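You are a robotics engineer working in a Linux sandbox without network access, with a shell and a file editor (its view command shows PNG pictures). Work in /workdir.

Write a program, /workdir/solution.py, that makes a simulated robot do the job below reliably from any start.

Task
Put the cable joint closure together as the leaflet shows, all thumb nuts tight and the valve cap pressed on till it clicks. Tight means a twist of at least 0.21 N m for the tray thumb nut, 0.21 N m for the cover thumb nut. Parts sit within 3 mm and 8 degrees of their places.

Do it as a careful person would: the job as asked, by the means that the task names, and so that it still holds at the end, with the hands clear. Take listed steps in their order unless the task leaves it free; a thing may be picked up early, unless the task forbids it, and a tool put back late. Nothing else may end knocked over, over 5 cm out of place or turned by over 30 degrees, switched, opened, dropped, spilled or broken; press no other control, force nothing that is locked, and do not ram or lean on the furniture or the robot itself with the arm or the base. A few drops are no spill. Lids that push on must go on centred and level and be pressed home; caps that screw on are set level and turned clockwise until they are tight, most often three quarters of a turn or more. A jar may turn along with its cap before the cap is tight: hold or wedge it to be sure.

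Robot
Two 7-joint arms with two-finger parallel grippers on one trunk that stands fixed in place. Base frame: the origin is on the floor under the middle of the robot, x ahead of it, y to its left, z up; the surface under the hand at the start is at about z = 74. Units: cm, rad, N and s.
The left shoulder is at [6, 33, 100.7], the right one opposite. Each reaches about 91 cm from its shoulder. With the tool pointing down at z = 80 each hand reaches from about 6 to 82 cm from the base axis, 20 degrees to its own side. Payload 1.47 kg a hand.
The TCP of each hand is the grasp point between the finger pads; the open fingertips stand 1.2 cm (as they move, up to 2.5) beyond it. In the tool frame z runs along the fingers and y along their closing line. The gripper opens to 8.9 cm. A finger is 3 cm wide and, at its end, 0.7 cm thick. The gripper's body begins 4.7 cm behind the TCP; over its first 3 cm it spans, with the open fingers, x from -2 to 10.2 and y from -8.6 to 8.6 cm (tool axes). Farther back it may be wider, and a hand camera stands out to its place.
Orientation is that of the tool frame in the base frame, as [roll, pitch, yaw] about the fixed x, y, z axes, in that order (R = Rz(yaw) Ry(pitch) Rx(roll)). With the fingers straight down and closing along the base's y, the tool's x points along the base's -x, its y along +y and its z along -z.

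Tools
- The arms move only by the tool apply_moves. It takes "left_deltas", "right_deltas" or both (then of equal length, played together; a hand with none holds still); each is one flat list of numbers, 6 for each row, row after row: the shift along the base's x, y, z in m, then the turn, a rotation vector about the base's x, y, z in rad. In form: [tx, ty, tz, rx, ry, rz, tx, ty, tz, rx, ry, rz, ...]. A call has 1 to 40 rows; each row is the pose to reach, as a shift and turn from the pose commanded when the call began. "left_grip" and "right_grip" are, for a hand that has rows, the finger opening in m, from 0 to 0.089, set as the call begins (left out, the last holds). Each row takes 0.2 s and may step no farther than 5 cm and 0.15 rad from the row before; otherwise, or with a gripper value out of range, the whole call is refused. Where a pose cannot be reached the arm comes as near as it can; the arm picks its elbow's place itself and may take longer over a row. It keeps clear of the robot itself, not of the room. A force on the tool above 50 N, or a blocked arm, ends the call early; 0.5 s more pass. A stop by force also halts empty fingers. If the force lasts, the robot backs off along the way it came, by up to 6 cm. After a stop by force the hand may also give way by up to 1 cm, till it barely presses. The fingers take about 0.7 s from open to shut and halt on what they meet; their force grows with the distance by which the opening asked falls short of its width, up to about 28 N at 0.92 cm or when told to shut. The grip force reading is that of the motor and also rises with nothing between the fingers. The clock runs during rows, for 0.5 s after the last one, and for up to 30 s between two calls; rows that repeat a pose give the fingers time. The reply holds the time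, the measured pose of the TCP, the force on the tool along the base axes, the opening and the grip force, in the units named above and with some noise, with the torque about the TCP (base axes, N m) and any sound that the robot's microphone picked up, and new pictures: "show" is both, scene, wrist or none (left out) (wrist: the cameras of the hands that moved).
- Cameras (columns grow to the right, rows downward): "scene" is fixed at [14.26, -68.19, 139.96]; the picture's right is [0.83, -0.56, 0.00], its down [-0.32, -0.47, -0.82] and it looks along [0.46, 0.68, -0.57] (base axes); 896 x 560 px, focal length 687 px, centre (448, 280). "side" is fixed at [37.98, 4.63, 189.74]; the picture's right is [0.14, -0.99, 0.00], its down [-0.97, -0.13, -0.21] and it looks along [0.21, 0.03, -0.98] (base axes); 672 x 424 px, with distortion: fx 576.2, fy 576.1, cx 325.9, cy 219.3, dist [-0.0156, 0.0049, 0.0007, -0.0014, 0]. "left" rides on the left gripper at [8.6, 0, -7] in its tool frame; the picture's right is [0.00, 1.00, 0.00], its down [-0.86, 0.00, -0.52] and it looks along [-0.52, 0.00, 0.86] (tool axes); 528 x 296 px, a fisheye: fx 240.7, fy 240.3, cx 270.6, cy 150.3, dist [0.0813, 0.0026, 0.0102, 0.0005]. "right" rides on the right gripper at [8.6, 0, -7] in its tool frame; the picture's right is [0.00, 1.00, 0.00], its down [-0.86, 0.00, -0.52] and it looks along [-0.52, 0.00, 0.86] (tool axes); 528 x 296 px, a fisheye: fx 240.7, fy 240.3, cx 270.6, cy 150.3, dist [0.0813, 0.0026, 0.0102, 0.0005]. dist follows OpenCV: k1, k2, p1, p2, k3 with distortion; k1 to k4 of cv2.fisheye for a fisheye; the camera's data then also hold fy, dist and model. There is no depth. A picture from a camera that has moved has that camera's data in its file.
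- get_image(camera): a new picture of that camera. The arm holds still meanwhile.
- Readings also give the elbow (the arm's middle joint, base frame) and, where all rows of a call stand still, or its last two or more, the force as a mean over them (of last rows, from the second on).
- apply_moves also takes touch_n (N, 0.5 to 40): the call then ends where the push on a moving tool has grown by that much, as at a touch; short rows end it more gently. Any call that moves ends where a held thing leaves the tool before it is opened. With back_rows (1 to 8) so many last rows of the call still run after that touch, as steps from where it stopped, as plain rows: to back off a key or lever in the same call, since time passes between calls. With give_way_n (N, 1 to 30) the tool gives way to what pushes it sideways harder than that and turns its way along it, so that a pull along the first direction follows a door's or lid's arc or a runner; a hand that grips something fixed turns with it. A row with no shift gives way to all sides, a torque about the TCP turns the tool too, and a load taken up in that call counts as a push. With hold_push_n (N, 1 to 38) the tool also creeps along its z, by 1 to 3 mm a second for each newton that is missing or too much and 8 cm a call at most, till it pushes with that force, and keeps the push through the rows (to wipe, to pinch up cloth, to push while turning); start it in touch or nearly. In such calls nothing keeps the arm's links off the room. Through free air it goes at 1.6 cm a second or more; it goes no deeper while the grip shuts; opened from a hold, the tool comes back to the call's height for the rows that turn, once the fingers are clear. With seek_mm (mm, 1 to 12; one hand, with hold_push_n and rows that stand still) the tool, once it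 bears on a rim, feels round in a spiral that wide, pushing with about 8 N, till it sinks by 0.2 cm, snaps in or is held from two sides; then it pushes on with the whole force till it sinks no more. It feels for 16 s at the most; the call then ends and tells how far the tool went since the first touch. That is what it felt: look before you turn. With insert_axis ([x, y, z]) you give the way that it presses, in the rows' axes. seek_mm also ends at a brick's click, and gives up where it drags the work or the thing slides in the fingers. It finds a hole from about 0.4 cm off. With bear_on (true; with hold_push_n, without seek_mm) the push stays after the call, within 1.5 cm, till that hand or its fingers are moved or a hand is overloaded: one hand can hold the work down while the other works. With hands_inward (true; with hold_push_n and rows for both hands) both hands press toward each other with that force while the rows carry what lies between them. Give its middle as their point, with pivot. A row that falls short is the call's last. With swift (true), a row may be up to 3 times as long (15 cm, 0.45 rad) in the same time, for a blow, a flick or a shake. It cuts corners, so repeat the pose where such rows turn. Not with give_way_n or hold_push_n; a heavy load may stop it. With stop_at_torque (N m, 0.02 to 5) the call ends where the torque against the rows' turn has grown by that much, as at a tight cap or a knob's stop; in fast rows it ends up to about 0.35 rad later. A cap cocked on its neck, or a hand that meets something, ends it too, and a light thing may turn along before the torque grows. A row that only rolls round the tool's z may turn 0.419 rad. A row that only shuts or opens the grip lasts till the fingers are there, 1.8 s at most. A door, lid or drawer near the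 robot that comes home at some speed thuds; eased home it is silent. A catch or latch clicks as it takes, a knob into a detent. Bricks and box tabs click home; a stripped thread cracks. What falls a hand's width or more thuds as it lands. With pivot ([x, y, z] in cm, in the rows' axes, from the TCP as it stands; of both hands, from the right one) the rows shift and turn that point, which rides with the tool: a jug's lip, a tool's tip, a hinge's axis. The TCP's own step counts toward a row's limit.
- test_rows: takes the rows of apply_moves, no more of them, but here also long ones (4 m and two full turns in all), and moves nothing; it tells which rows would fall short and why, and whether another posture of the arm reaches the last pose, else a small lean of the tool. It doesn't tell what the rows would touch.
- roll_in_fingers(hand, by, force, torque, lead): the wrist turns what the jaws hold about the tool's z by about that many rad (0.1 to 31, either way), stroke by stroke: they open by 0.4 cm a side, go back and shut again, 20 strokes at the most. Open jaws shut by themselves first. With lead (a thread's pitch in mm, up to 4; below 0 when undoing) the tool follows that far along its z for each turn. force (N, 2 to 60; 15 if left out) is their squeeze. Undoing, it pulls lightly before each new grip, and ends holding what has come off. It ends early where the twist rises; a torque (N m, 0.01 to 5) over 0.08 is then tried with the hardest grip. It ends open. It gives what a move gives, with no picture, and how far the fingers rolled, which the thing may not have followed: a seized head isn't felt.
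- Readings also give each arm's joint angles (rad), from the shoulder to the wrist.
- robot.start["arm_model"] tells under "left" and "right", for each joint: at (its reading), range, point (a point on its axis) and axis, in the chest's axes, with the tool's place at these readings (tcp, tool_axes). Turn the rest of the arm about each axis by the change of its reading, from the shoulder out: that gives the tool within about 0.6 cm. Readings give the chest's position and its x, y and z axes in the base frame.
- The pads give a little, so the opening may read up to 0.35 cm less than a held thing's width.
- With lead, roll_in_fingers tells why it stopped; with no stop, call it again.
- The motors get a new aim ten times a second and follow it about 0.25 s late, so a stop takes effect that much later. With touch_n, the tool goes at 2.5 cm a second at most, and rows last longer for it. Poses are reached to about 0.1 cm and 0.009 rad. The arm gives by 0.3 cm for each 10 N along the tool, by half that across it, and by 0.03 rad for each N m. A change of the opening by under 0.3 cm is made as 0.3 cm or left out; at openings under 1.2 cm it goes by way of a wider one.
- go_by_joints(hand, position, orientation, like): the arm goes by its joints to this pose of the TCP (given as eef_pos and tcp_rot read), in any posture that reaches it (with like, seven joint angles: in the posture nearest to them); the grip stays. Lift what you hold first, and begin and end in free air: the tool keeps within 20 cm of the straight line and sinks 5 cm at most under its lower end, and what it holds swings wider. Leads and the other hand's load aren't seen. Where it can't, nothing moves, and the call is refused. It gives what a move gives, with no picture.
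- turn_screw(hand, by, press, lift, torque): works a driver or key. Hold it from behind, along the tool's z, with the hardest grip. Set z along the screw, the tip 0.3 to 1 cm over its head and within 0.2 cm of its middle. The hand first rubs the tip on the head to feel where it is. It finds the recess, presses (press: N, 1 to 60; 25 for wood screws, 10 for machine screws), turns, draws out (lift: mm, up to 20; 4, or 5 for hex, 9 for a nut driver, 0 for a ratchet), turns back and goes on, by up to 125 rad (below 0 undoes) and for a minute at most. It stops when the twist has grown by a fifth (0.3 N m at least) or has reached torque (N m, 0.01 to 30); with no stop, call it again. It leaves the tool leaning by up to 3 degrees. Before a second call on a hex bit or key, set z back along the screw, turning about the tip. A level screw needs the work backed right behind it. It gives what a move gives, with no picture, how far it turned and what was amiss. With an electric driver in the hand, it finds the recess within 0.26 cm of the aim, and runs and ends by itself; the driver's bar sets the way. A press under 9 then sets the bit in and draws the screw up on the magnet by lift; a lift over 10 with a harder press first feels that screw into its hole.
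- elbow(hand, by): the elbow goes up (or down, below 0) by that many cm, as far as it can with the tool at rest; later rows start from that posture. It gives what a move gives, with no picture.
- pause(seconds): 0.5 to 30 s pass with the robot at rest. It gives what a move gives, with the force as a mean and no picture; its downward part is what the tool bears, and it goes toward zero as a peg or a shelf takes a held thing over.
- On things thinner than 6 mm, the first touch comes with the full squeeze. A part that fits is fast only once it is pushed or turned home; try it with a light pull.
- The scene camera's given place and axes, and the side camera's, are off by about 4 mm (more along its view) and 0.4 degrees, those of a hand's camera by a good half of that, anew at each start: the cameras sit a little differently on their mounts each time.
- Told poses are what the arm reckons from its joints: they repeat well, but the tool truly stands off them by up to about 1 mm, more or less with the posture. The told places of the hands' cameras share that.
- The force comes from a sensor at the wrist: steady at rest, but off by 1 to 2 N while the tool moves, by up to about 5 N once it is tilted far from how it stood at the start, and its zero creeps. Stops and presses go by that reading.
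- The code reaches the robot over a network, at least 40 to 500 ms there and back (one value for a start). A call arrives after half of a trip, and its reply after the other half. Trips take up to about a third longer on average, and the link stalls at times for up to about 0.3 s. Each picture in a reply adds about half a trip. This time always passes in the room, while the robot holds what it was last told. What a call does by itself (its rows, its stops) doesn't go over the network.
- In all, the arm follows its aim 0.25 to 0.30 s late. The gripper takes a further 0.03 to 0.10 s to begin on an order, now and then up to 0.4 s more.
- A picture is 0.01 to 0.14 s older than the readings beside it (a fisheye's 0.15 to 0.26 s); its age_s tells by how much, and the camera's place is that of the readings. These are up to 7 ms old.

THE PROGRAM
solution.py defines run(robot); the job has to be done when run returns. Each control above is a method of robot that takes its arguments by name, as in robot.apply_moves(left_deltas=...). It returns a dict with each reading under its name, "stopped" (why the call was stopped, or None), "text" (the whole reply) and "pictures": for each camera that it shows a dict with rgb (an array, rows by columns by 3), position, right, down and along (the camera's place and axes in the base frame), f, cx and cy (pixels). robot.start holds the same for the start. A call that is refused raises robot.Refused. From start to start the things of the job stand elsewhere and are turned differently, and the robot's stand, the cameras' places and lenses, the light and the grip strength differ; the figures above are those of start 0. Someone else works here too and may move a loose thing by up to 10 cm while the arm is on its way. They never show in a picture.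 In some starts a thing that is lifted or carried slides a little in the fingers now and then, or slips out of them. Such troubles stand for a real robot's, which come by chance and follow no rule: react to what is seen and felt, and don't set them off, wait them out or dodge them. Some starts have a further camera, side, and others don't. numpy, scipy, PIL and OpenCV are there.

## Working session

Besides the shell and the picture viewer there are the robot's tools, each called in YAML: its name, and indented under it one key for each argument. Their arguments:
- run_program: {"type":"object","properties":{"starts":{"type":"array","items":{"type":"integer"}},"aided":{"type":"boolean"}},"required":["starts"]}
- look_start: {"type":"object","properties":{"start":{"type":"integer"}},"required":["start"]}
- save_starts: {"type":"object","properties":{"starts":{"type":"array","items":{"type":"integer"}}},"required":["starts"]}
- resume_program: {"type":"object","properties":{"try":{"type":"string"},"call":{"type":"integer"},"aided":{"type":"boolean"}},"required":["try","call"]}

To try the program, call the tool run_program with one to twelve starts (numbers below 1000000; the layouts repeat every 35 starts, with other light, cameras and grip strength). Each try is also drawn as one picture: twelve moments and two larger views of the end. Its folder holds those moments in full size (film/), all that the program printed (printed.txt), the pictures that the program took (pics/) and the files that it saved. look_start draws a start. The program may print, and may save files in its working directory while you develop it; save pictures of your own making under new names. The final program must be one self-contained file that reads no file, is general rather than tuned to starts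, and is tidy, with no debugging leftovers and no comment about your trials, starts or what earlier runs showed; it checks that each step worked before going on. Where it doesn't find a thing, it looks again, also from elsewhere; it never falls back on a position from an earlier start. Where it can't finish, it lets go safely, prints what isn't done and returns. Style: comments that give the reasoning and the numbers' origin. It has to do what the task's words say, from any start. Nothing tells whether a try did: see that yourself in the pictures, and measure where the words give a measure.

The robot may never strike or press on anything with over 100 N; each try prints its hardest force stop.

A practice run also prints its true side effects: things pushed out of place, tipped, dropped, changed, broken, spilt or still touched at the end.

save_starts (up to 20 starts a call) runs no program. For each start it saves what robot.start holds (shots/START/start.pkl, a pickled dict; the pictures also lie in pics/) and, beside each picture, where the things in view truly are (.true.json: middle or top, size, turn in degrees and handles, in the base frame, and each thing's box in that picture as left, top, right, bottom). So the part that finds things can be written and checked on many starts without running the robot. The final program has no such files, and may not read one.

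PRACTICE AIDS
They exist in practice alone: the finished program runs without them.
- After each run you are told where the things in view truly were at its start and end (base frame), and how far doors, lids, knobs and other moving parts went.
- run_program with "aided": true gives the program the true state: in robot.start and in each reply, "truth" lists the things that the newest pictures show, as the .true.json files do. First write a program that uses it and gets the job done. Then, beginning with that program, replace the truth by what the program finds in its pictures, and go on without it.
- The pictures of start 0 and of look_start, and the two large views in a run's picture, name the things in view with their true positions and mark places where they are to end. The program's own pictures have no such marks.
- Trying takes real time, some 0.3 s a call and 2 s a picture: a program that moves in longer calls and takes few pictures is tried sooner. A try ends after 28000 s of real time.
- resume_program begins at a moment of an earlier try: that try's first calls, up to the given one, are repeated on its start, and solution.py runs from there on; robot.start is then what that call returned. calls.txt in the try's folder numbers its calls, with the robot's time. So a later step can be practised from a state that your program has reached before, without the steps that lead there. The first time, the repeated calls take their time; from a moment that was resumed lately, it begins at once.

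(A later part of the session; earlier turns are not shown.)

```bash
cd /workdir && ls && wc -l src/*.py && cat src/h_job.py
```

```text
build.py
cands.py
cases
chk.py
dev
dr.py
ev.sh
lay.py
mock.py
mont.py
moved.py
old
pics
plan.py
r2.sh
replan.py
resurvey.py
rough.py
routes.py
runs
shots
show.py
showcase.py
slips.py
sm.py
solution.py
src
start0
survchk.py
tr.sh
tw.py
v
    95 src/a_geo.py
   197 src/b_shape.py
   227 src/c_parts.py
   128 src/d_view.py
   316 src/e_find.py
   211 src/f_arm.py
   220 src/g_plan.py
   720 src/h_job.py
  2114 total
# ------------------------------------------------------------------------------------------------
# The bench: what lies where, and getting about over it
# ------------------------------------------------------------------------------------------------

AREA = ((26, -72), (100, 64))   # the part of the bench that the two arms cover
# Large and vivid things come first: once found, they rule out false finds in and on them.
WANTED = {SHELL: 1, COVER: 1, BLUE_TRAY: 1, ORANGE_TRAY: 2, GREEN_TRAY: 1, LID: 1, LINK: 1,
          LEAFLET: 1, CARTRIDGE: 1, RED_SEAL: 2, COVER_NUT: 5, CAP: 1, GREY_SEAL: 2}


class Bench:
    """Keeps track of the things, and moves the hands between them."""

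    def __init__(self, robot):
        self.robot, self.troubles = robot, (Setback, robot.Refused)
        self.arms = [Arm(robot, "left"), Arm(robot, "right")]
        self.things = []
        self.at_first = [], []              # the first views, and the parts as they lay in them
        # Searches take turns between two sets of places, so that a second one sees something new.
        self.lookouts = itertools.cycle([rectangle(both(12), both(8)),
                                         [(-13, 0), (0, -13), (13, 0), (0, 13)]])
        self.clutter = np.zeros((0, 3))     # points of the bench where nothing may be stood

    def all(self, kind):
        return [thing for thing in self.things if thing.kind is kind]

    @property
    def shell(self):
        return self.all(SHELL)[0]

    def park(self, arm):
        rest = flat(44, 50 * arm.side, TABLE + 24) @ DOWN
        if gap(arm.aim, rest) > 2:
            self.travel(arm, rest, arm.move)

    def route(self, arm, goal):
        """Waypoints up, across and down; across bends toward the shoulder to miss the leaflet."""
        ends = [arm.within_reach(raised(tool, max(0, CRUISE - tool[2, 3])))
                for tool in (arm.aim, goal)]
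        points, leaflets = hand_points(WIDE_OPEN)[::3], solids(self.all(LEAFLET))
        if arm.holding:
            shape, in_hand = arm.load
            points = np.vstack([points, carry(in_hand, shape.points)])

        def bent(back):
            bends = [nudged(end, (-back, 0, 0)) for end in ends if back and end[0, 3] > 58]
            return [ends[0], *bends, ends[1], goal]

        def cost(waypoints):
            # Swift rows cut corners, so a berth of 3 cm is worth a detour.
            return sum(0.02 + (3 - clearance(carry(row, points), leaflets)) ** 4
                       for row in arm.path(waypoints, 2, 0.15))

        return min(map(bent, (0, 8, 16)), key=cost)

    def travel(self, arm, goal, go, **options):
        """Take a hand to a pose in free air, by the arm's move or look."""
        goal = arm.within_reach(goal)
        if not arm.holding:
            arm.straighten()
        try:
            return go(*self.route(arm, goal), step=6, swift=True, **options)
        except FellShort:
            arm.unfold()
            return go(*self.route(arm, goal), **options)

    def look_from(self, arm, tool, **options):
        """A view from this tool pose, once the other arm is out of the way."""
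        for other in self.arms:
            if other is not arm:
                self.park(other)
        return self.travel(arm, tool, arm.look, **options)

    def look_down(self, arm, x, y, height):
        """A view from this place; leaning the tool by 0.45 rad points the camera nearly down."""
        tool = DOWN @ frame(turn=(0, 0.45, 0))
        tool[:3, 3] = (x, y, TABLE + height) - carry(tool, arm.camera.mount[:3, 3])
        view = self.look_from(arm, tool, opening=None if arm.holding else WIDE_OPEN)
        if arm.holding:
            shape, in_hand = arm.load
            view.foreground.append((shape, arm.pose @ in_hand))
        return view

    def look_around(self, pose):
        """Four views of the surroundings of a pose, far enough apart to see behind the shell."""
        x, y = np.clip(pose[:2, 3], (46, -50), (72, 50))
        return [self.look_down(self.nearest_arm(pose), x + dx, y + dy, 29)
                for dx, dy in next(self.lookouts)]

    def look_closely(self, thing, pose):
        """Views of a thing from three sides, as near as it and the things around it allow."""
        arm, shape, blockers = self.nearest_arm(pose), thing.kind.shape, solids(self.things, thing)
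        above = np.r_[carry(pose, shape.middle)[:2], carry(pose, shape.points)[:, 2].max() + 3.5]
        hand, views = hand_points(WIDE_OPEN), []
        for yaw in (-2.1, 0, 2.1):
            tools = (arm.within_reach(raised(flat(*above, arm.bearing(pose) + yaw) @ DOWN, height))
                     for height in np.arange(shape.radius - 1, 30))
            for tool in tools:
                if clearance(carry(tool, hand), blockers) > 1.5:
                    views.append(self.look_from(arm, tool, opening=WIDE_OPEN))
                    break
        return views

    def sweep(self, second=False):
        """Views of the whole bench; a second sweep is lower and looks from between the first's."""
        places = [(50, 41), (78, 41), (78, 13), (50, 13)]
        if second:
            places = [(42, 52), (64, 52), (82, 30), (64, 27), (74, 3), (56, 3), (38, 3), (40, 27)]
        return [self.look_down(arm, x, y * arm.side, 27 if second else 36)
                for arm in self.arms for x, y in places]

    def circle_shell(self):
        """Views that differ only by a turn of the wrist: they show the tool's true axis."""
        views = []
        for arm in self.arms[::-1]:
            tool = flat(*self.shell.pose[:2, 3], CRUISE + 3, arm.bearing(self.shell.pose)) @ DOWN
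            while arm.slack(tool) < 1:
                tool = tool @ flat(x=-0.5)
            views += [self.look_from(arm, tool @ flat(yaw=yaw)) for yaw in (-2.1, 0, 2.1)]
        return views

    def calibrate(self, views):
        """Find the shell and calibrate both cameras on it; returns the views, or None."""
        self.things = []
        if not self.gather(views, [SHELL], SEEN):
            return None
        shell, close = self.shell, self.circle_shell()
        score, pose = follow(SHELL.shape, shell.pose, close[-1:], [])
        note("still", score, pose)
        if score < SEEN:
            return None     # it was moved meanwhile
        for _ in range(2):
            for arm in self.arms:
                own = [view for view in views + close if view.camera is arm.camera]
                shell.pose = calibrate(arm.camera, SHELL.shape, shell.pose,
                                       best_views(own, SHELL.shape, shell.pose, 6))
                note("calib", arm.hand, shell.pose, arm.camera.mount[:3, 3], arm.camera.centre, arm.camera.focal)
            note("ends", [round(float(edge_match(SHELL.shape, p, close, [])), 3) for p in likenesses(SHELL, shell.pose)])
            # Only the cartridge ring and the earth pins tell its ends apart.
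            shell.pose = max(likenesses(SHELL, shell.pose),
                             key=lambda pose: edge_match(SHELL.shape, pose, close, []))
        shell.seat = np.eye(4)
        return views + close

    def gather(self, views, kinds, least):
        """Add those things of these kinds that are still missing; returns whether all are there."""
        for kind in kinds:
            missing, blockers = WANTED[kind] - len(self.all(kind)), solids(self.things)
            if missing:
                note("search", kind.name)
                found = search_bench(kind.shape, TABLE + kind.stand, views, blockers, AREA, missing)
                poses = distinct(kind.shape, found, blockers, least)
                self.things += [Thing(kind, pose) for pose in poses[:missing]]
        return all(len(self.all(kind)) == WANTED[kind] for kind in kinds)

    def survey(self):
        """Find every part, looking again from elsewhere if one does not show."""
        views = (self.calibrate([arm.view(self.robot.start) for arm in self.arms] + self.sweep())
                 or self.calibrate(self.sweep(second=True)) or self.calibrate(self.sweep()))
        if not views:
            raise Setback("the shell is nowhere to be seen")
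        if not self.gather(views, WANTED, SURE):
            again = self.sweep(second=True)
            views += again
            if not self.gather(again, WANTED, SURE):
                self.gather(views, WANTED, SEEN)
        for dull, vivid in DULLER.items():
            tones = {thing: vividness(vivid.shape, thing.pose, views, solids(self.things, thing))
                     for thing in self.all(vivid)}
            note("tones", np.array(list(tones.values()), float))
            if len(tones) == WANTED[vivid] or min(tones.values(), default=1) < VIVID:
                min(tones, key=tones.get).kind = dull
        self.at_first = views, solids(self.things)
        # All that is neither mat nor a part is clutter, and so is the rack under the lid.
        points = grid(*(np.arange(low - 4, high, 1.5) for low, high in zip(*AREA)), [TABLE])
        is_mat = colour_share(points, "mat", views, []) > 0.15
        self.clutter = points[~is_mat & (self.room(points, *self.all(LID)) > 1.5)]
        # The next workplace has a leaflet too: at the back, from 11 cm beyond the mat's right edge.
        edge = np.percentile(points[is_mat, 1], 1)
        self.things.append(Thing(LEAFLET, flat(66, edge - 11 - LEAFLET.shape.high[1], TABLE)))

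    def room(self, points, *but):
        """How far each point is from the nearest known thing."""
        return np.min([shape.box_distance(carry(inverse(pose), points))
                       for shape, pose in solids(self.things, *but)], axis=0)

    def free_spot(self, thing, seat, arm):
        """A place on the bare mat with room for the hand, in easy reach of the arms concerned."""
        points = grid(np.arange(30, 72, 1.5), np.arange(-50, 50, 1.5), [TABLE + 0.5])
        room = np.minimum(self.room(points, thing), cKDTree(self.clutter).query(points)[0] + 1)
        room -= np.hypot(*thing.kind.shape.high[:2])
        cost = np.maximum(0, 6 - room) ** 2
        cost += 0.02 * np.linalg.norm(points - thing.pose[:3, 3], axis=1)
        for user in (arm, self.nearest_arm(seat)):
            away = np.linalg.norm(points[:, :2] - user.shoulder[:2], axis=1)
            cost += 0.1 * np.maximum(0, abs(away - 51) - 11) ** 2
        return points[cost.argmin(), :2]

    def on_mat(self, pose):
        """Whether a plate would be clear of the clutter and of the bench's edges here."""
        return np.linalg.norm((self.clutter - pose[:3, 3])[:, :2], axis=1).min() > 3

    def from_shell(self, pose):
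        return SHELL.shape.box_distance(carry(inverse(self.shell.pose), pose[:3, 3]))

    def nearest_arm(self, pose):
        return min(self.arms, key=lambda arm: np.linalg.norm(arm.shoulder - pose[:3, 3]))

    def track(self, thing, views, freedom=ON_BENCH):
        """Bring a thing's pose up to date; returns whether it is still about where it was."""
        blockers = solids(self.things, thing)
        score, pose = follow(thing.kind.shape, thing.pose, views, blockers, freedom)
        note("track", thing.kind.name, score, pose, pose[:3, 3] - thing.pose[:3, 3])
        if score > SEEN:
            thing.pose = pose
        return score > SEEN

    def track_work(self, views):
        """Measure the shell, or the cover once that hides it; returns whether it had stayed put.

        After a real move, one view may show it at a wrong place along its length.  So it is then
        sought afresh, and also if no view is given.
        """
        work = [thing for thing in self.things if thing.seat is not None]
        base = next((thing for thing in work if thing.kind is COVER), self.shell)
        shape, last, loose = base.kind.shape, base.pose, solids(self.things, *work)
        score, pose = follow(shape, last, views, solids(self.things, base), NEAR_BENCH)
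        note("track", base.kind.name, score, pose, pose[:3, 3] - last[:3, 3])
        stayed = score > SEEN and abs(carry(pose - last, shape.points)).max() < 0.8
        if not stayed:
            views = self.look_around(last)
            found = search_bench(shape, last[2, 3], views, loose, surroundings(last))
            poses = distinct(shape, found, [], SEEN)
            if not poses:
                raise Setback("the shell is nowhere to be seen")
            pose = min(likenesses(base.kind, poses[0]), key=lambda pose: angle_between(pose, last))
        for thing in work:
            thing.pose = pose @ inverse(base.seat) @ thing.seat
        return stayed

    def find_again(self, thing):
        """Look for a thing that was moved or has fallen: at its last place, around it, all over."""
        last = landed(thing.kind.shape, thing.pose, solids(self.things, thing))
        if not (self.find_at(thing, last, [])
                or self.find_in(thing, self.look_around(last), surroundings(last))
                or self.find_in(thing, self.sweep(second=True), AREA)):
            raise Setback("it is nowhere to be seen")

    def find_in(self, thing, views, area):
        return any(self.find_at(thing, rough, views)
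                   for rough in self.sightings(thing, views, area)[:4])

    def find_at(self, thing, rough, views):
        """Look closely at what may be a thing; returns whether it was."""
        kind, shape, blockers = thing.kind, thing.kind.shape, solids(self.things, thing)
        close = best_views(self.look_closely(thing, rough) + views, shape, rough)
        score, pose = fit_fallen(shape, carry(rough, shape.heart), close, blockers, [rough])
        note("close", score, pose)
        if not distinct(shape, [(score, pose)], alike(shape, blockers), SURE):
            return False
        if kind in (DULLER.values() if vividness(shape, pose, close, blockers) < VIVID else DULLER):
            return False
        # The lid is a plain plate: whichever face is up is its top.
        thing.pose = rolled(shape, pose, 2 * (kind is LID and pose[2, 2] < 0))
        note("found again", kind.name, thing.pose)
        return True

    def sightings(self, thing, views, area):
        """Rough poses of what may be a thing, the likeliest first."""
        shape, blockers = thing.kind.shape, solids(self.things, thing)
        first_views, parts = self.at_first

        def is_new(spot):
            """Whether this is not something else of the same colour, that lay here all along."""
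            points = spot + grid(*[np.linspace(-0.3, 0.3, 4) * shape.radius] * 2, [0])
            then, now = (colour_share(points, shape.colour, *seen).mean()
< truncated lines 319-479 >
...ions:
            return False
        _, arm, start, shift, after = min(options, key=first)
        note("SHOVE", _, arm.hand, start, shift, after)
        self.lost = True
        self.failed.append(start)
        bench.look_from(arm, raised(start, 8), opening=0)
        if arm.feel(start) < 0.4:
            if arm.feel(nudged(start, shift)) < 1.5:
                thing.pose = after
            arm.move(nudged(arm.aim, -ROOMY * unit(shift)))
        arm.move(arm.within_reach(raised(arm.aim, 8)), step=2.5)
        return True

    def approach(self, plan):
        """Come up to the part, measuring it from 10 cm and again from just above it."""
        bench, thing = self.bench, self.thing
        just_found, self.lost = self.lost, True
        if plan is None:
            raise Setback("no hand can get at it")
        self.plan, tool = plan, thing.pose @ plan.pick
        note("PLAN", self.kind.name, 0.0, plan.arm.hand, plan.fits, plan.air, thing.pose, thing.pose @ plan.grasp, plan.goal @ plan.grasp, plan.width, plan.goal)
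        if self.kind is COVER and plan.fits:
            self.hover_until_work_seen()    # once it is held, the cover hides the shell
        self.failed.append(tool)            # until the part is in the fingers
        far = bench.look_from(self.arm, tool @ flat(z=-10), opening=plan.width + 2 * plan.air)
        # A part in a corner may hardly show from here; then the search's measure has to do.
        if bench.track(thing, [far]) or just_found:
            near = self.arm.look(thing.pose @ plan.pick @ flat(z=-3.2), step=2.5, touch_n=6)
            seen = bench.track(thing, [near]) and bench.track(thing, [far, near], NEAR_BENCH)
            if seen or just_found:
                self.lost = False
                return
        raise Setback("it is not where it was")

    def take(self):
        """Bring the fingers round the part and close them."""
        arm, plan, tool = self.arm, self.plan, self.thing.pose @ self.plan.pick
        self.tare = arm.force[2]
        arm.move(tool @ flat(z=-2.7), tool, step=0.5, touch_n=4)
        # The pads give by up to 0.35 cm.  Merely to be stood elsewhere, it may be held less well.
        leeway = 0.3 if plan.fits else 0.6
        if np.linalg.norm(arm.pose[:3, 3] - tool[:3, 3]) < leeway:
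            arm.grip(0)
            note("gripped", arm.opening - plan.width, arm.pose[:3, 3] - tool[:3, 3])
            if -0.1 - leeway < arm.opening - plan.width < leeway and arm.opening > SHUT:
                # Closing centres the part between the fingers; along the other axes it stays put.
                plan.grasp = plan.grasp @ frame(carry(inverse(tool), arm.pose[:3, 3]) * (1, 0, 1))
                arm.load = self.kind.shape, inverse(plan.grasp)
                self.failed.pop()
                return
            arm.grip(max(plan.width, arm.opening) + 2 * plan.air)
        self.lost = True
        arm.move(arm.within_reach(tool @ flat(z=-8)))
        raise Setback("the fingers did not close on it")

    def started(self):
        """Whether the held part is in its slot, or on its pins, posts or stud.

        To get this low beside them instead, it would have to be a centimetre or more off.
        """
        return gap(self.held, self.target) < 0.9 and self.height < self.kind.lead - 0.2

    def way_out(self):
        """The least shift that brings the held part out from under the shell's flange."""
        points = carry(self.held, self.kind.shape.points)
        blockers = solids(self.bench.things, self.thing)
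        return min(level_shifts(4, 4), key=lambda shift: (
            hindrance(points + shift, (0, 0, -1), blockers, 0.3) > 1, np.linalg.norm(shift)))

    def lift(self):
        """Lift the part, unless it brings more along: the cover weighs 4 N, the rest under 1 N."""
        arm, start = self.arm, self.arm.aim
        at_work = self.bench.from_shell(self.held) < 2
        if at_work and underside(self.kind.shape, self.held) < TABLE + 0.4:
            start = nudged(start, self.way_out())
        for height in (1.2, 4) if at_work else (4,):
            arm.move(arm.within_reach(raised(start, height)), step=1.5)
            note("load", self.tare - arm.force[2])
            if self.tare - arm.force[2] > (7 if self.kind is COVER else 3):
                arm.move(start, step=1)
                self.looks_seated(self.release())
                raise Setback("it is stuck")

    def hover(self):
        """Go to above the part's goal and look."""
        if self.holding and self.arm.pose[2, 3] < CRUISE - 1:
            self.lift()
        tool = self.plan.goal @ self.plan.grasp
        if self.plan.fits and self.kind.shape.radius > 5:
            # A tray hides the middle of the shell; from 2 cm farther on, two studs show beside it.
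            tool[:2, 3] = self.plan.goal[:2, 3] + 2 * tool[:2, 0]
        return self.bench.look_from(self.arm, raised(tool, max(3, CRUISE - tool[2, 3])))

    def follow_work(self, *views):
        """Bring the shell's pose and the goal up to date; returns False if it had to be sought."""
        if self.kind is COVER and gap(self.thing.pose, self.target) < 8:
            return True     # the cover hides it
        relative = inverse(self.bench.shell.pose) @ self.plan.goal
        stayed = self.bench.track_work(views)
        self.plan.goal = self.bench.shell.pose @ relative
        return stayed

    def hover_until_work_seen(self):
        """Measure the work, and the part if it is held, from above its seat; returns the view."""
        for _ in range(3):
            view = self.hover()
            if self.holding and not self.measure_grasp(view):
                raise Setback("it has slid in the fingers")
            if self.follow_work(view):
                return view
        raise Setback("the shell is not where it was")

    def measure_grasp(self, view):
        """Correct the grasp from a view of the held part; returns whether it has stayed put."""
        arm, shape, held = self.arm, self.kind.shape, self.held
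        if arm.opening < SHUT:
            raise Slipped
        if abs(arm.opening - self.plan.width) > 0.6:    # it has swung round
            self.plan.width, self.lost = arm.opening, True
            return False
        # It can slide along the tool's x and z, and turn about its y.  From where the camera
        # is these look much alike, so the fit with all three is used only for a plain slide.
        level, free = (refine(shape, held, [view], [], freedom, (12, 8, 5, 3, 2), arm.pose[:3, :3])
                       for freedom in np.array([(0.2, 0, 0, 0, 0, 0), (0.2, 0.03, 0.2, 0, 0.1, 0)]))
        note("inhand", self.kind.name, ((level - held)[:3, 3] @ arm.pose[:3, :3])[0], (free - held)[:3, 3] @ arm.pose[:3, :3], (turn_between(held, free) @ arm.pose[:3, :3])[1], *[edge_match(shape, p, [view], []) for p in (held, level, free)])
        gain = edge_match(shape, free, [view], []) - edge_match(shape, level, [view], [])
        turned = angle_between(held, free) > 0.14
        steady = gap(level, held) < 0.3 and gain < (0.05 if turned else 0.25)
        self.thing.pose = nudged(held, 0.6 * (level - held)[:3, 3]) if steady else free
        self.plan.grasp = inverse(self.thing.pose) @ arm.pose
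        return steady

    def put_aside(self):
        """Stand the held part on a free spot, to take it afresh."""
        bench, plan, blockers = self.bench, self.plan, solids(self.bench.things, self.thing)
        if not plan.fits:
            bench.clutter = np.vstack([bench.clutter, plan.goal[:3, 3]])    # that spot was no good
        spot = bench.free_spot(self.thing, self.target, self.arm)
        goals = [stood_at(spot, yaw, plan.goal, self.kind, plan)[0] for yaw in CLOCK]
        plan.fits = False
        plan.goal = min(goals, key=lambda goal: self.arm.strain(goal @ plan.grasp)
                        + crowding(goal @ plan.grasp, plan.width + 2 * SNUG, blockers))
        self.put_down()

    def put_down(self):
        self.measure_grasp(self.hover())
        goal, tool = self.plan.goal, self.plan.goal @ self.plan.grasp
        # One that has swung round in the fingers may hang lower than is known.
        if self.arm.feel(raised(tool, -0.5)) > 1.5 and not self.lost:
            raise Setback("something lies where it was to be stood")
        self.release()
        self.thing.pose = raised(goal, TABLE - underside(self.kind.shape, goal))

    def release(self):
        """Open a little, draw the fingers out and look back at the part."""
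        arm, self.thing.pose = self.arm, self.held
        arm.grip(self.plan.width + 2 * (SCANT if self.kind is LINK else SNUG))
        arm.load = None
        return arm.look(arm.within_reach(arm.aim @ flat(z=-7)), step=2.5)

    def insert(self):
        """Lower the part toward its seat, feeling round for the way in if it lands on a rim."""
        arm, kind, self.sounds = self.arm, self.kind, ""
        for again in (False, True):
            if again:
                self.lift()
                self.follow_work()
            view, goal = self.hover_until_work_seen(), self.plan.goal
            if kind is COVER_NUT:
                # The cover has a millimetre of play on the studs, so the stud itself is the mark.
                goal = refine(STUD, goal, [view], solids([self.thing]),
                              np.array([0.1, 0.1, 0, 0, 0, 0]), (3, 2, 1.5))
                note("stud", goal[:3, 3] - self.plan.goal[:3, 3], edge_match(STUD, goal, [view], solids([self.thing])))
            tool = goal @ self.plan.grasp
            arm.move(raised(tool, kind.lead + 1.2), raised(tool, kind.lead + 0.8), step=2.5)
            arm.feel(raised(tool, -0.3))
            note("touch", kind.name, arm.pose[:3, 3] - tool[:3, 3])
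            # A chamfer needs only a steady push.  The search comes last, for if the part
            # is in after all, it drags the shell about.
            for search in ({}, {"seek_mm": 3}):
                if not self.started():
                    arm.push(min(kind.push, 10), **search)
                    note("seek" if search else "push", kind.name, arm.pose[:3, 3] - tool[:3, 3])
            if self.started():
                return
        raise Setback("it did not go in")

    def press(self):
        """Push the part home; returns whether it got there, and the cap with a click."""
        arm, push = self.arm, self.kind.push
        for _ in range(6):
            before = self.height
            self.sounds += arm.push(push)["text"]
            note("pressed", self.kind.name, (self.held - self.target)[:3, 3], arm.force)
            # The hand gets well below the seat only if a weak grip slides down the part.
            if before - self.height < 0.1 or self.height < (0.2 if arm.force[2] > 0.75 * push
                                                            else -0.4):
                break
        if self.kind is CAP:
            return "snap" in self.sounds or "click" in self.sounds
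        return self.height < 0.3

    def tighten(self):
        """Run the nut down and twist it tight; returns whether the wrist felt enough twist."""
        arm, width = self.arm, self.plan.width
        arm.screw(arm.wound + WRIST_RANGE, step=0.3, hold_push_n=4)     # a push catches the thread
        place, lowest = arm.pose[:3, 3].copy(), arm.pose[2, 3] - self.height

        def wind_back(to):
            place[2] = max(place[2], lowest)
            arm.screw(min(arm.wound - to, -0.5), place - arm.aim[:3, 3], opening=width + 1.0)

        # It takes six turns, or seven strokes.  Half the grip is enough, and lets the nut run true.
        for _ in range(14):
            wind_back(WRIST_RANGE)
            stroke = arm.wound + WRIST_RANGE
            place[2] -= PITCH * stroke / (2 * np.pi)
            if arm.screw(stroke, (0, 0, -PITCH * stroke / (2 * np.pi)), opening=width - 0.45,
                         anchored=True, stop_at_torque=0.1)["stopped"]:
                wind_back(1.0)
                if self.twist_tight():
                    return True
            if arm.opening < width - 0.3:
                raise Slipped
        return False

    def twist_tight(self):
        """Turn in small steps with the hardest grip, reading the twist at rest after each.

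        It grows by about 0.4 N m a radian and a reading scatters by 0.04 N m, so two readings have
        to be a third above what is asked.  A weak grip slips round the nut before that; then three
        readings that are a tenth above have to do.
        """
        arm, asked = self.arm, self.kind.twist
        zero, tare, twists = arm.torque[2], arm.force[2], [0, 0]
        for _ in range(30):
            arm.screw(0.07, opening=0, anchored=True)
            twists.append(arm.torque[2] - zero)
            # Its own weight keeps the shell from turning along, so the hand must not bear that.
            if sorted(twists)[-2] > 1.33 * asked or tare - arm.force[2] > 2:
                break
        note("twist", np.array(twists[2:]))
        twists.sort()
        return twists[-2] > 1.33 * asked or twists[-3] > 1.1 * asked

    def looks_seated(self, view):
        """Whether the picture shows the part within the task's 3 mm and 8 degrees of its seat."""
        self.lost = True
        if not self.follow_work(view):
            view = self.bench.look_from(self.arm, self.plan.goal @ self.plan.grasp @ flat(z=-7))
            if not self.follow_work(view):
                return False
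        goal, blockers = self.plan.goal, solids(self.bench.things, self.thing)
        # One view tells little about depth, but in its seat the part is free only in height.
        in_seat, as_left = (best_fit(self.kind.shape, [guess], [view], blockers,
                                     np.array([0.05, 0.05, 0.5, 0.01, 0.01, 0.02]))
                            for guess in (goal, self.thing.pose))
        score, pose = as_left if as_left[0] > in_seat[0] + 0.1 else in_seat
        note("seated", self.kind.name, score, carry(inverse(self.bench.shell.pose), pose[:3, 3]) - self.seat[:3, 3], turn_between(goal, pose))
        if score > SEEN:
            self.lost, self.thing.pose = False, pose
        return score > SEEN and self.in_place(pose, 0.3)

    def in_place(self, pose, tolerance):
        goal = self.plan.goal
        turn = tilt(pose) if self.kind.shape.is_round else min(
            angle_between(goal, alias) for alias in likenesses(self.kind, pose))
        return np.linalg.norm((pose - goal)[:3, 3]) < tolerance and turn < np.radians(8)


def run(robot):
    bench, todo = Bench(robot), list(STEPS)
    try:
        bench.survey()
        while todo:
            Step(bench, *todo[0]).run()
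            todo.pop(0)
    except bench.troubles as trouble:
        print("Stopped: %s." % trouble)
        print("Not fitted: %s." % ", ".join(kind.name for kind, _ in todo))
    for arm in bench.arms:
        with suppress(*bench.troubles):
            bench.park(arm)
```

```bash
cd /workdir && sed -n 255,480p src/h_job.py
```

```text
        kind, shape, blockers = thing.kind, thing.kind.shape, solids(self.things, thing)
        close = best_views(self.look_closely(thing, rough) + views, shape, rough)
        score, pose = fit_fallen(shape, carry(rough, shape.heart), close, blockers, [rough])
        note("close", score, pose)
        if not distinct(shape, [(score, pose)], alike(shape, blockers), SURE):
            return False
        if kind in (DULLER.values() if vividness(shape, pose, close, blockers) < VIVID else DULLER):
            return False
        # The lid is a plain plate: whichever face is up is its top.
        thing.pose = rolled(shape, pose, 2 * (kind is LID and pose[2, 2] < 0))
        note("found again", kind.name, thing.pose)
        return True

    def sightings(self, thing, views, area):
        """Rough poses of what may be a thing, the likeliest first."""
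        shape, blockers = thing.kind.shape, solids(self.things, thing)
        first_views, parts = self.at_first

        def is_new(spot):
            """Whether this is not something else of the same colour, that lay here all along."""
            points = spot + grid(*[np.linspace(-0.3, 0.3, 4) * shape.radius] * 2, [0])
            then, now = (colour_share(points, shape.colour, *seen).mean()
                         for seen in ((first_views, parts), (views, blockers)))
            return then < 0.6 * now or clearance(spot[None], alike(shape, parts)) < 1.5

        spots = likely_spots(shape, views, blockers, area, TABLE + np.arange(0.8, 12, 0.8))
        found = [fit_fallen(shape, spot, views, blockers)
                 for spot in itertools.islice(filter(is_new, spots), 6)]
        upright = search_bench(shape, TABLE + thing.kind.stand, views, blockers, area)
        # As a last resort it may have stood there all along, and have been overlooked.
        found += [fit for fit in upright if area is AREA or is_new(carry(fit[1], shape.heart))]
        return distinct(shape, found, alike(shape, blockers), 0.35)


def alike(shape, blockers):
    """Those of the (shape, pose) pairs that could be taken for this shape."""
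    return [other for other in blockers if other[0].colour == shape.colour]


def surroundings(pose):
    """The area in which a thing ends up that is moved by 10 cm, or falls and bounces."""
    return np.clip(pose[:2, 3] + [(-21, -21), (21, 21)], *AREA)


# ------------------------------------------------------------------------------------------------
# Fitting one part
# ------------------------------------------------------------------------------------------------

PITCH = 0.1     # the studs are M6


class Step:
    """Takes one part to its seat, and deals with what goes wrong on the way."""

    def __init__(self, bench, kind, seat):
        self.bench, self.kind, self.seat = bench, kind, seat
        self.thing = self.plan = None
        self.lost = False   # whether the part has to be looked for
        self.failed = []    # tool poses at which taking the part did not work
        self.tare = 0.0     # what the wrist's sensor read before the part was taken
        self.sounds = ""    # the replies to all presses since it was put on its seat
        self.fast = False   # whether it was left pressed or screwed home, as far as could be felt

    @property
    def arm(self):
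        return self.plan.arm

    @property
    def holding(self):
        return self.plan is not None and self.arm.holding

    @property
    def target(self):
        return self.bench.shell.pose @ self.seat

    @property
    def held(self):
        """Where the part is while it is in the fingers."""
        return self.arm.pose @ inverse(self.plan.grasp)

    @property
    def height(self):
        """How far the held part is above its seat."""
        return self.held[2, 3] - self.target[2, 3]

    def run(self):
        loose = [thing for thing in self.bench.all(self.kind) if thing.seat is None]
        if not loose:
            raise Setback("no %s is to be seen" % self.kind.name)
        self.thing = min(loose, key=lambda thing: self.plan_for(thing, thing.pose)[0])
        patience = 14
        while patience > 0:
            patience -= 1
            try:
                if self.attempt():
                    self.thing.seat, self.thing.pose = self.seat, self.target
                    return
            except self.bench.troubles as trouble:
                print("%s: %s" % (self.kind.name, trouble))
                note("SETBACK", self.kind.name, trouble)
                if isinstance(trouble, Slipped):
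                    self.arm.load, self.lost, self.thing.pose = None, True, self.held
                if isinstance(trouble, Bumped):
                    patience -= 4   # something is not as it was seen; three knocks are enough
        for let_go in (self.put_aside, self.release):
            if self.holding:
                with suppress(*self.bench.troubles):
                    let_go()
        raise Setback("the %s would not go to its place" % self.kind.name)

    def attempt(self):
        """One pick and one place; returns whether the part is now fitted."""
        if self.holding:
            self.put_aside()
        if self.lost:
            if self.failed and self.bench.from_shell(self.failed[-1]) < 5:
                with suppress(Setback):
                    self.follow_work()      # the hand may have pushed the shell along
            self.bench.find_again(self.thing)
            # That was a look from three sides, which outweighs the single one after letting go.
            if self.fast and self.in_place(self.thing.pose, 0.25):
                return True
        self.fast, plan = False, self.plan_for(self.thing, self.thing.pose)[1]
        if self.kind.shape.is_plate and self.hemmed_in(plan) and self.shove():
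            return False
        self.approach(plan)
        self.take()
        if not self.plan.fits:
            # What is turned over may topple as it is let go, so it gets a good look afterwards.
            self.lost = tilt(self.thing.pose) > 0.3
            self.put_down()
            return False
        if not self.started():
            self.insert()
        felt = self.tighten() if self.kind.twist else self.press()
        # A loose part that is held a little askew lands with one end, and drops home once let go.
        self.fast = felt or not (self.kind.twist or self.kind.push == PUSH_FIT)
        if self.looks_seated(self.release()) and felt:
            return True
        self.lost |= self.fast
        raise Setback("it does not seem to be home")

    def tries(self, tool):
        """How often it has already been tried in vain with the tool about so."""
        return sum(gap(tool, other) < 1.5 and angle_between(tool, other) < 0.4
                   for other in self.failed)

    def plan_for(self, thing, pose):
        """Cost and plan of the best next move with a thing that lies so."""
        bench, kind, seat = self.bench, self.kind, self.target
        blockers = solids(bench.things, thing)

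        def best(options):
            options = [(cost + 3 * self.tries(pose @ plan.pick), plan) for cost, plan in options]
            return cheapest(options, pose, blockers)

        direct = best(fitting_options(bench.arms, kind, pose, seat))
        if direct[0] < 5:
            return direct
        cost, plan = best(option for arm in bench.arms for option in staging_options(
            arm, bench.arms, kind, pose, seat, bench.free_spot(thing, seat, arm), blockers))
        return min(direct, (cost + 2, plan), key=first)

    def hemmed_in(self, plan):
        """Whether even the best grasp has the hand touch something else, or has failed before."""
        if plan is None:
            return True
        tool, hand = self.thing.pose @ plan.pick, hand_points(plan.width + 2 * plan.air)
        blockers = solids(self.bench.things, self.thing)
        return self.tries(tool) > 1 or hindrance(carry(tool, hand), tool[:3, 2], blockers, 0) > 0

    def shove(self):
        """Push a plate to where it can be taken more easily; returns whether there was a way."""
        bench, thing, shape = self.bench, self.thing, self.kind.shape
        blockers, options = solids(bench.things, thing), []
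        for shift, after in shoves(shape, thing.pose, blockers):
            ways = [way for way in shoving_options(bench.arms, shape, thing.pose, shift, blockers)
                    if np.isfinite(way[0])]
            if ways and bench.on_mat(after):
                onward = self.plan_for(thing, after)[0]
                options += [(cost + onward + 3 * self.tries(start), arm, start, shift, after)
                            for cost, arm, start in ways if np.isfinite(onward)]
        if not options:
            return False
        _, arm, start, shift, after = min(options, key=first)
        note("SHOVE", _, arm.hand, start, shift, after)
        self.lost = True
        self.failed.append(start)
        bench.look_from(arm, raised(start, 8), opening=0)
        if arm.feel(start) < 0.4:
            if arm.feel(nudged(start, shift)) < 1.5:
                thing.pose = after
            arm.move(nudged(arm.aim, -ROOMY * unit(shift)))
        arm.move(arm.within_reach(raised(arm.aim, 8)), step=2.5)
        return True

    def approach(self, plan):
        """Come up to the part, measuring it from 10 cm and again from just above it."""
        bench, thing = self.bench, self.thing
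        just_found, self.lost = self.lost, True
        if plan is None:
            raise Setback("no hand can get at it")
        self.plan, tool = plan, thing.pose @ plan.pick
        note("PLAN", self.kind.name, 0.0, plan.arm.hand, plan.fits, plan.air, thing.pose, thing.pose @ plan.grasp, plan.goal @ plan.grasp, plan.width, plan.goal)
        if self.kind is COVER and plan.fits:
            self.hover_until_work_seen()    # once it is held, the cover hides the shell
        self.failed.append(tool)            # until the part is in the fingers
        far = bench.look_from(self.arm, tool @ flat(z=-10), opening=plan.width + 2 * plan.air)
        # A part in a corner may hardly show from here; then the search's measure has to do.
        if bench.track(thing, [far]) or just_found:
            near = self.arm.look(thing.pose @ plan.pick @ flat(z=-3.2), step=2.5, touch_n=6)
            seen = bench.track(thing, [near]) and bench.track(thing, [far, near], NEAR_BENCH)
            if seen or just_found:
                self.lost = False
                return
        raise Setback("it is not where it was")

    def take(self):
        """Bring the fingers round the part and close them."""
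        arm, plan, tool = self.arm, self.plan, self.thing.pose @ self.plan.pick
        self.tare = arm.force[2]
        arm.move(tool @ flat(z=-2.7), tool, step=0.5, touch_n=4)
        # The pads give by up to 0.35 cm.  Merely to be stood elsewhere, it may be held less well.
        leeway = 0.3 if plan.fits else 0.6
        if np.linalg.norm(arm.pose[:3, 3] - tool[:3, 3]) < leeway:
            arm.grip(0)
```

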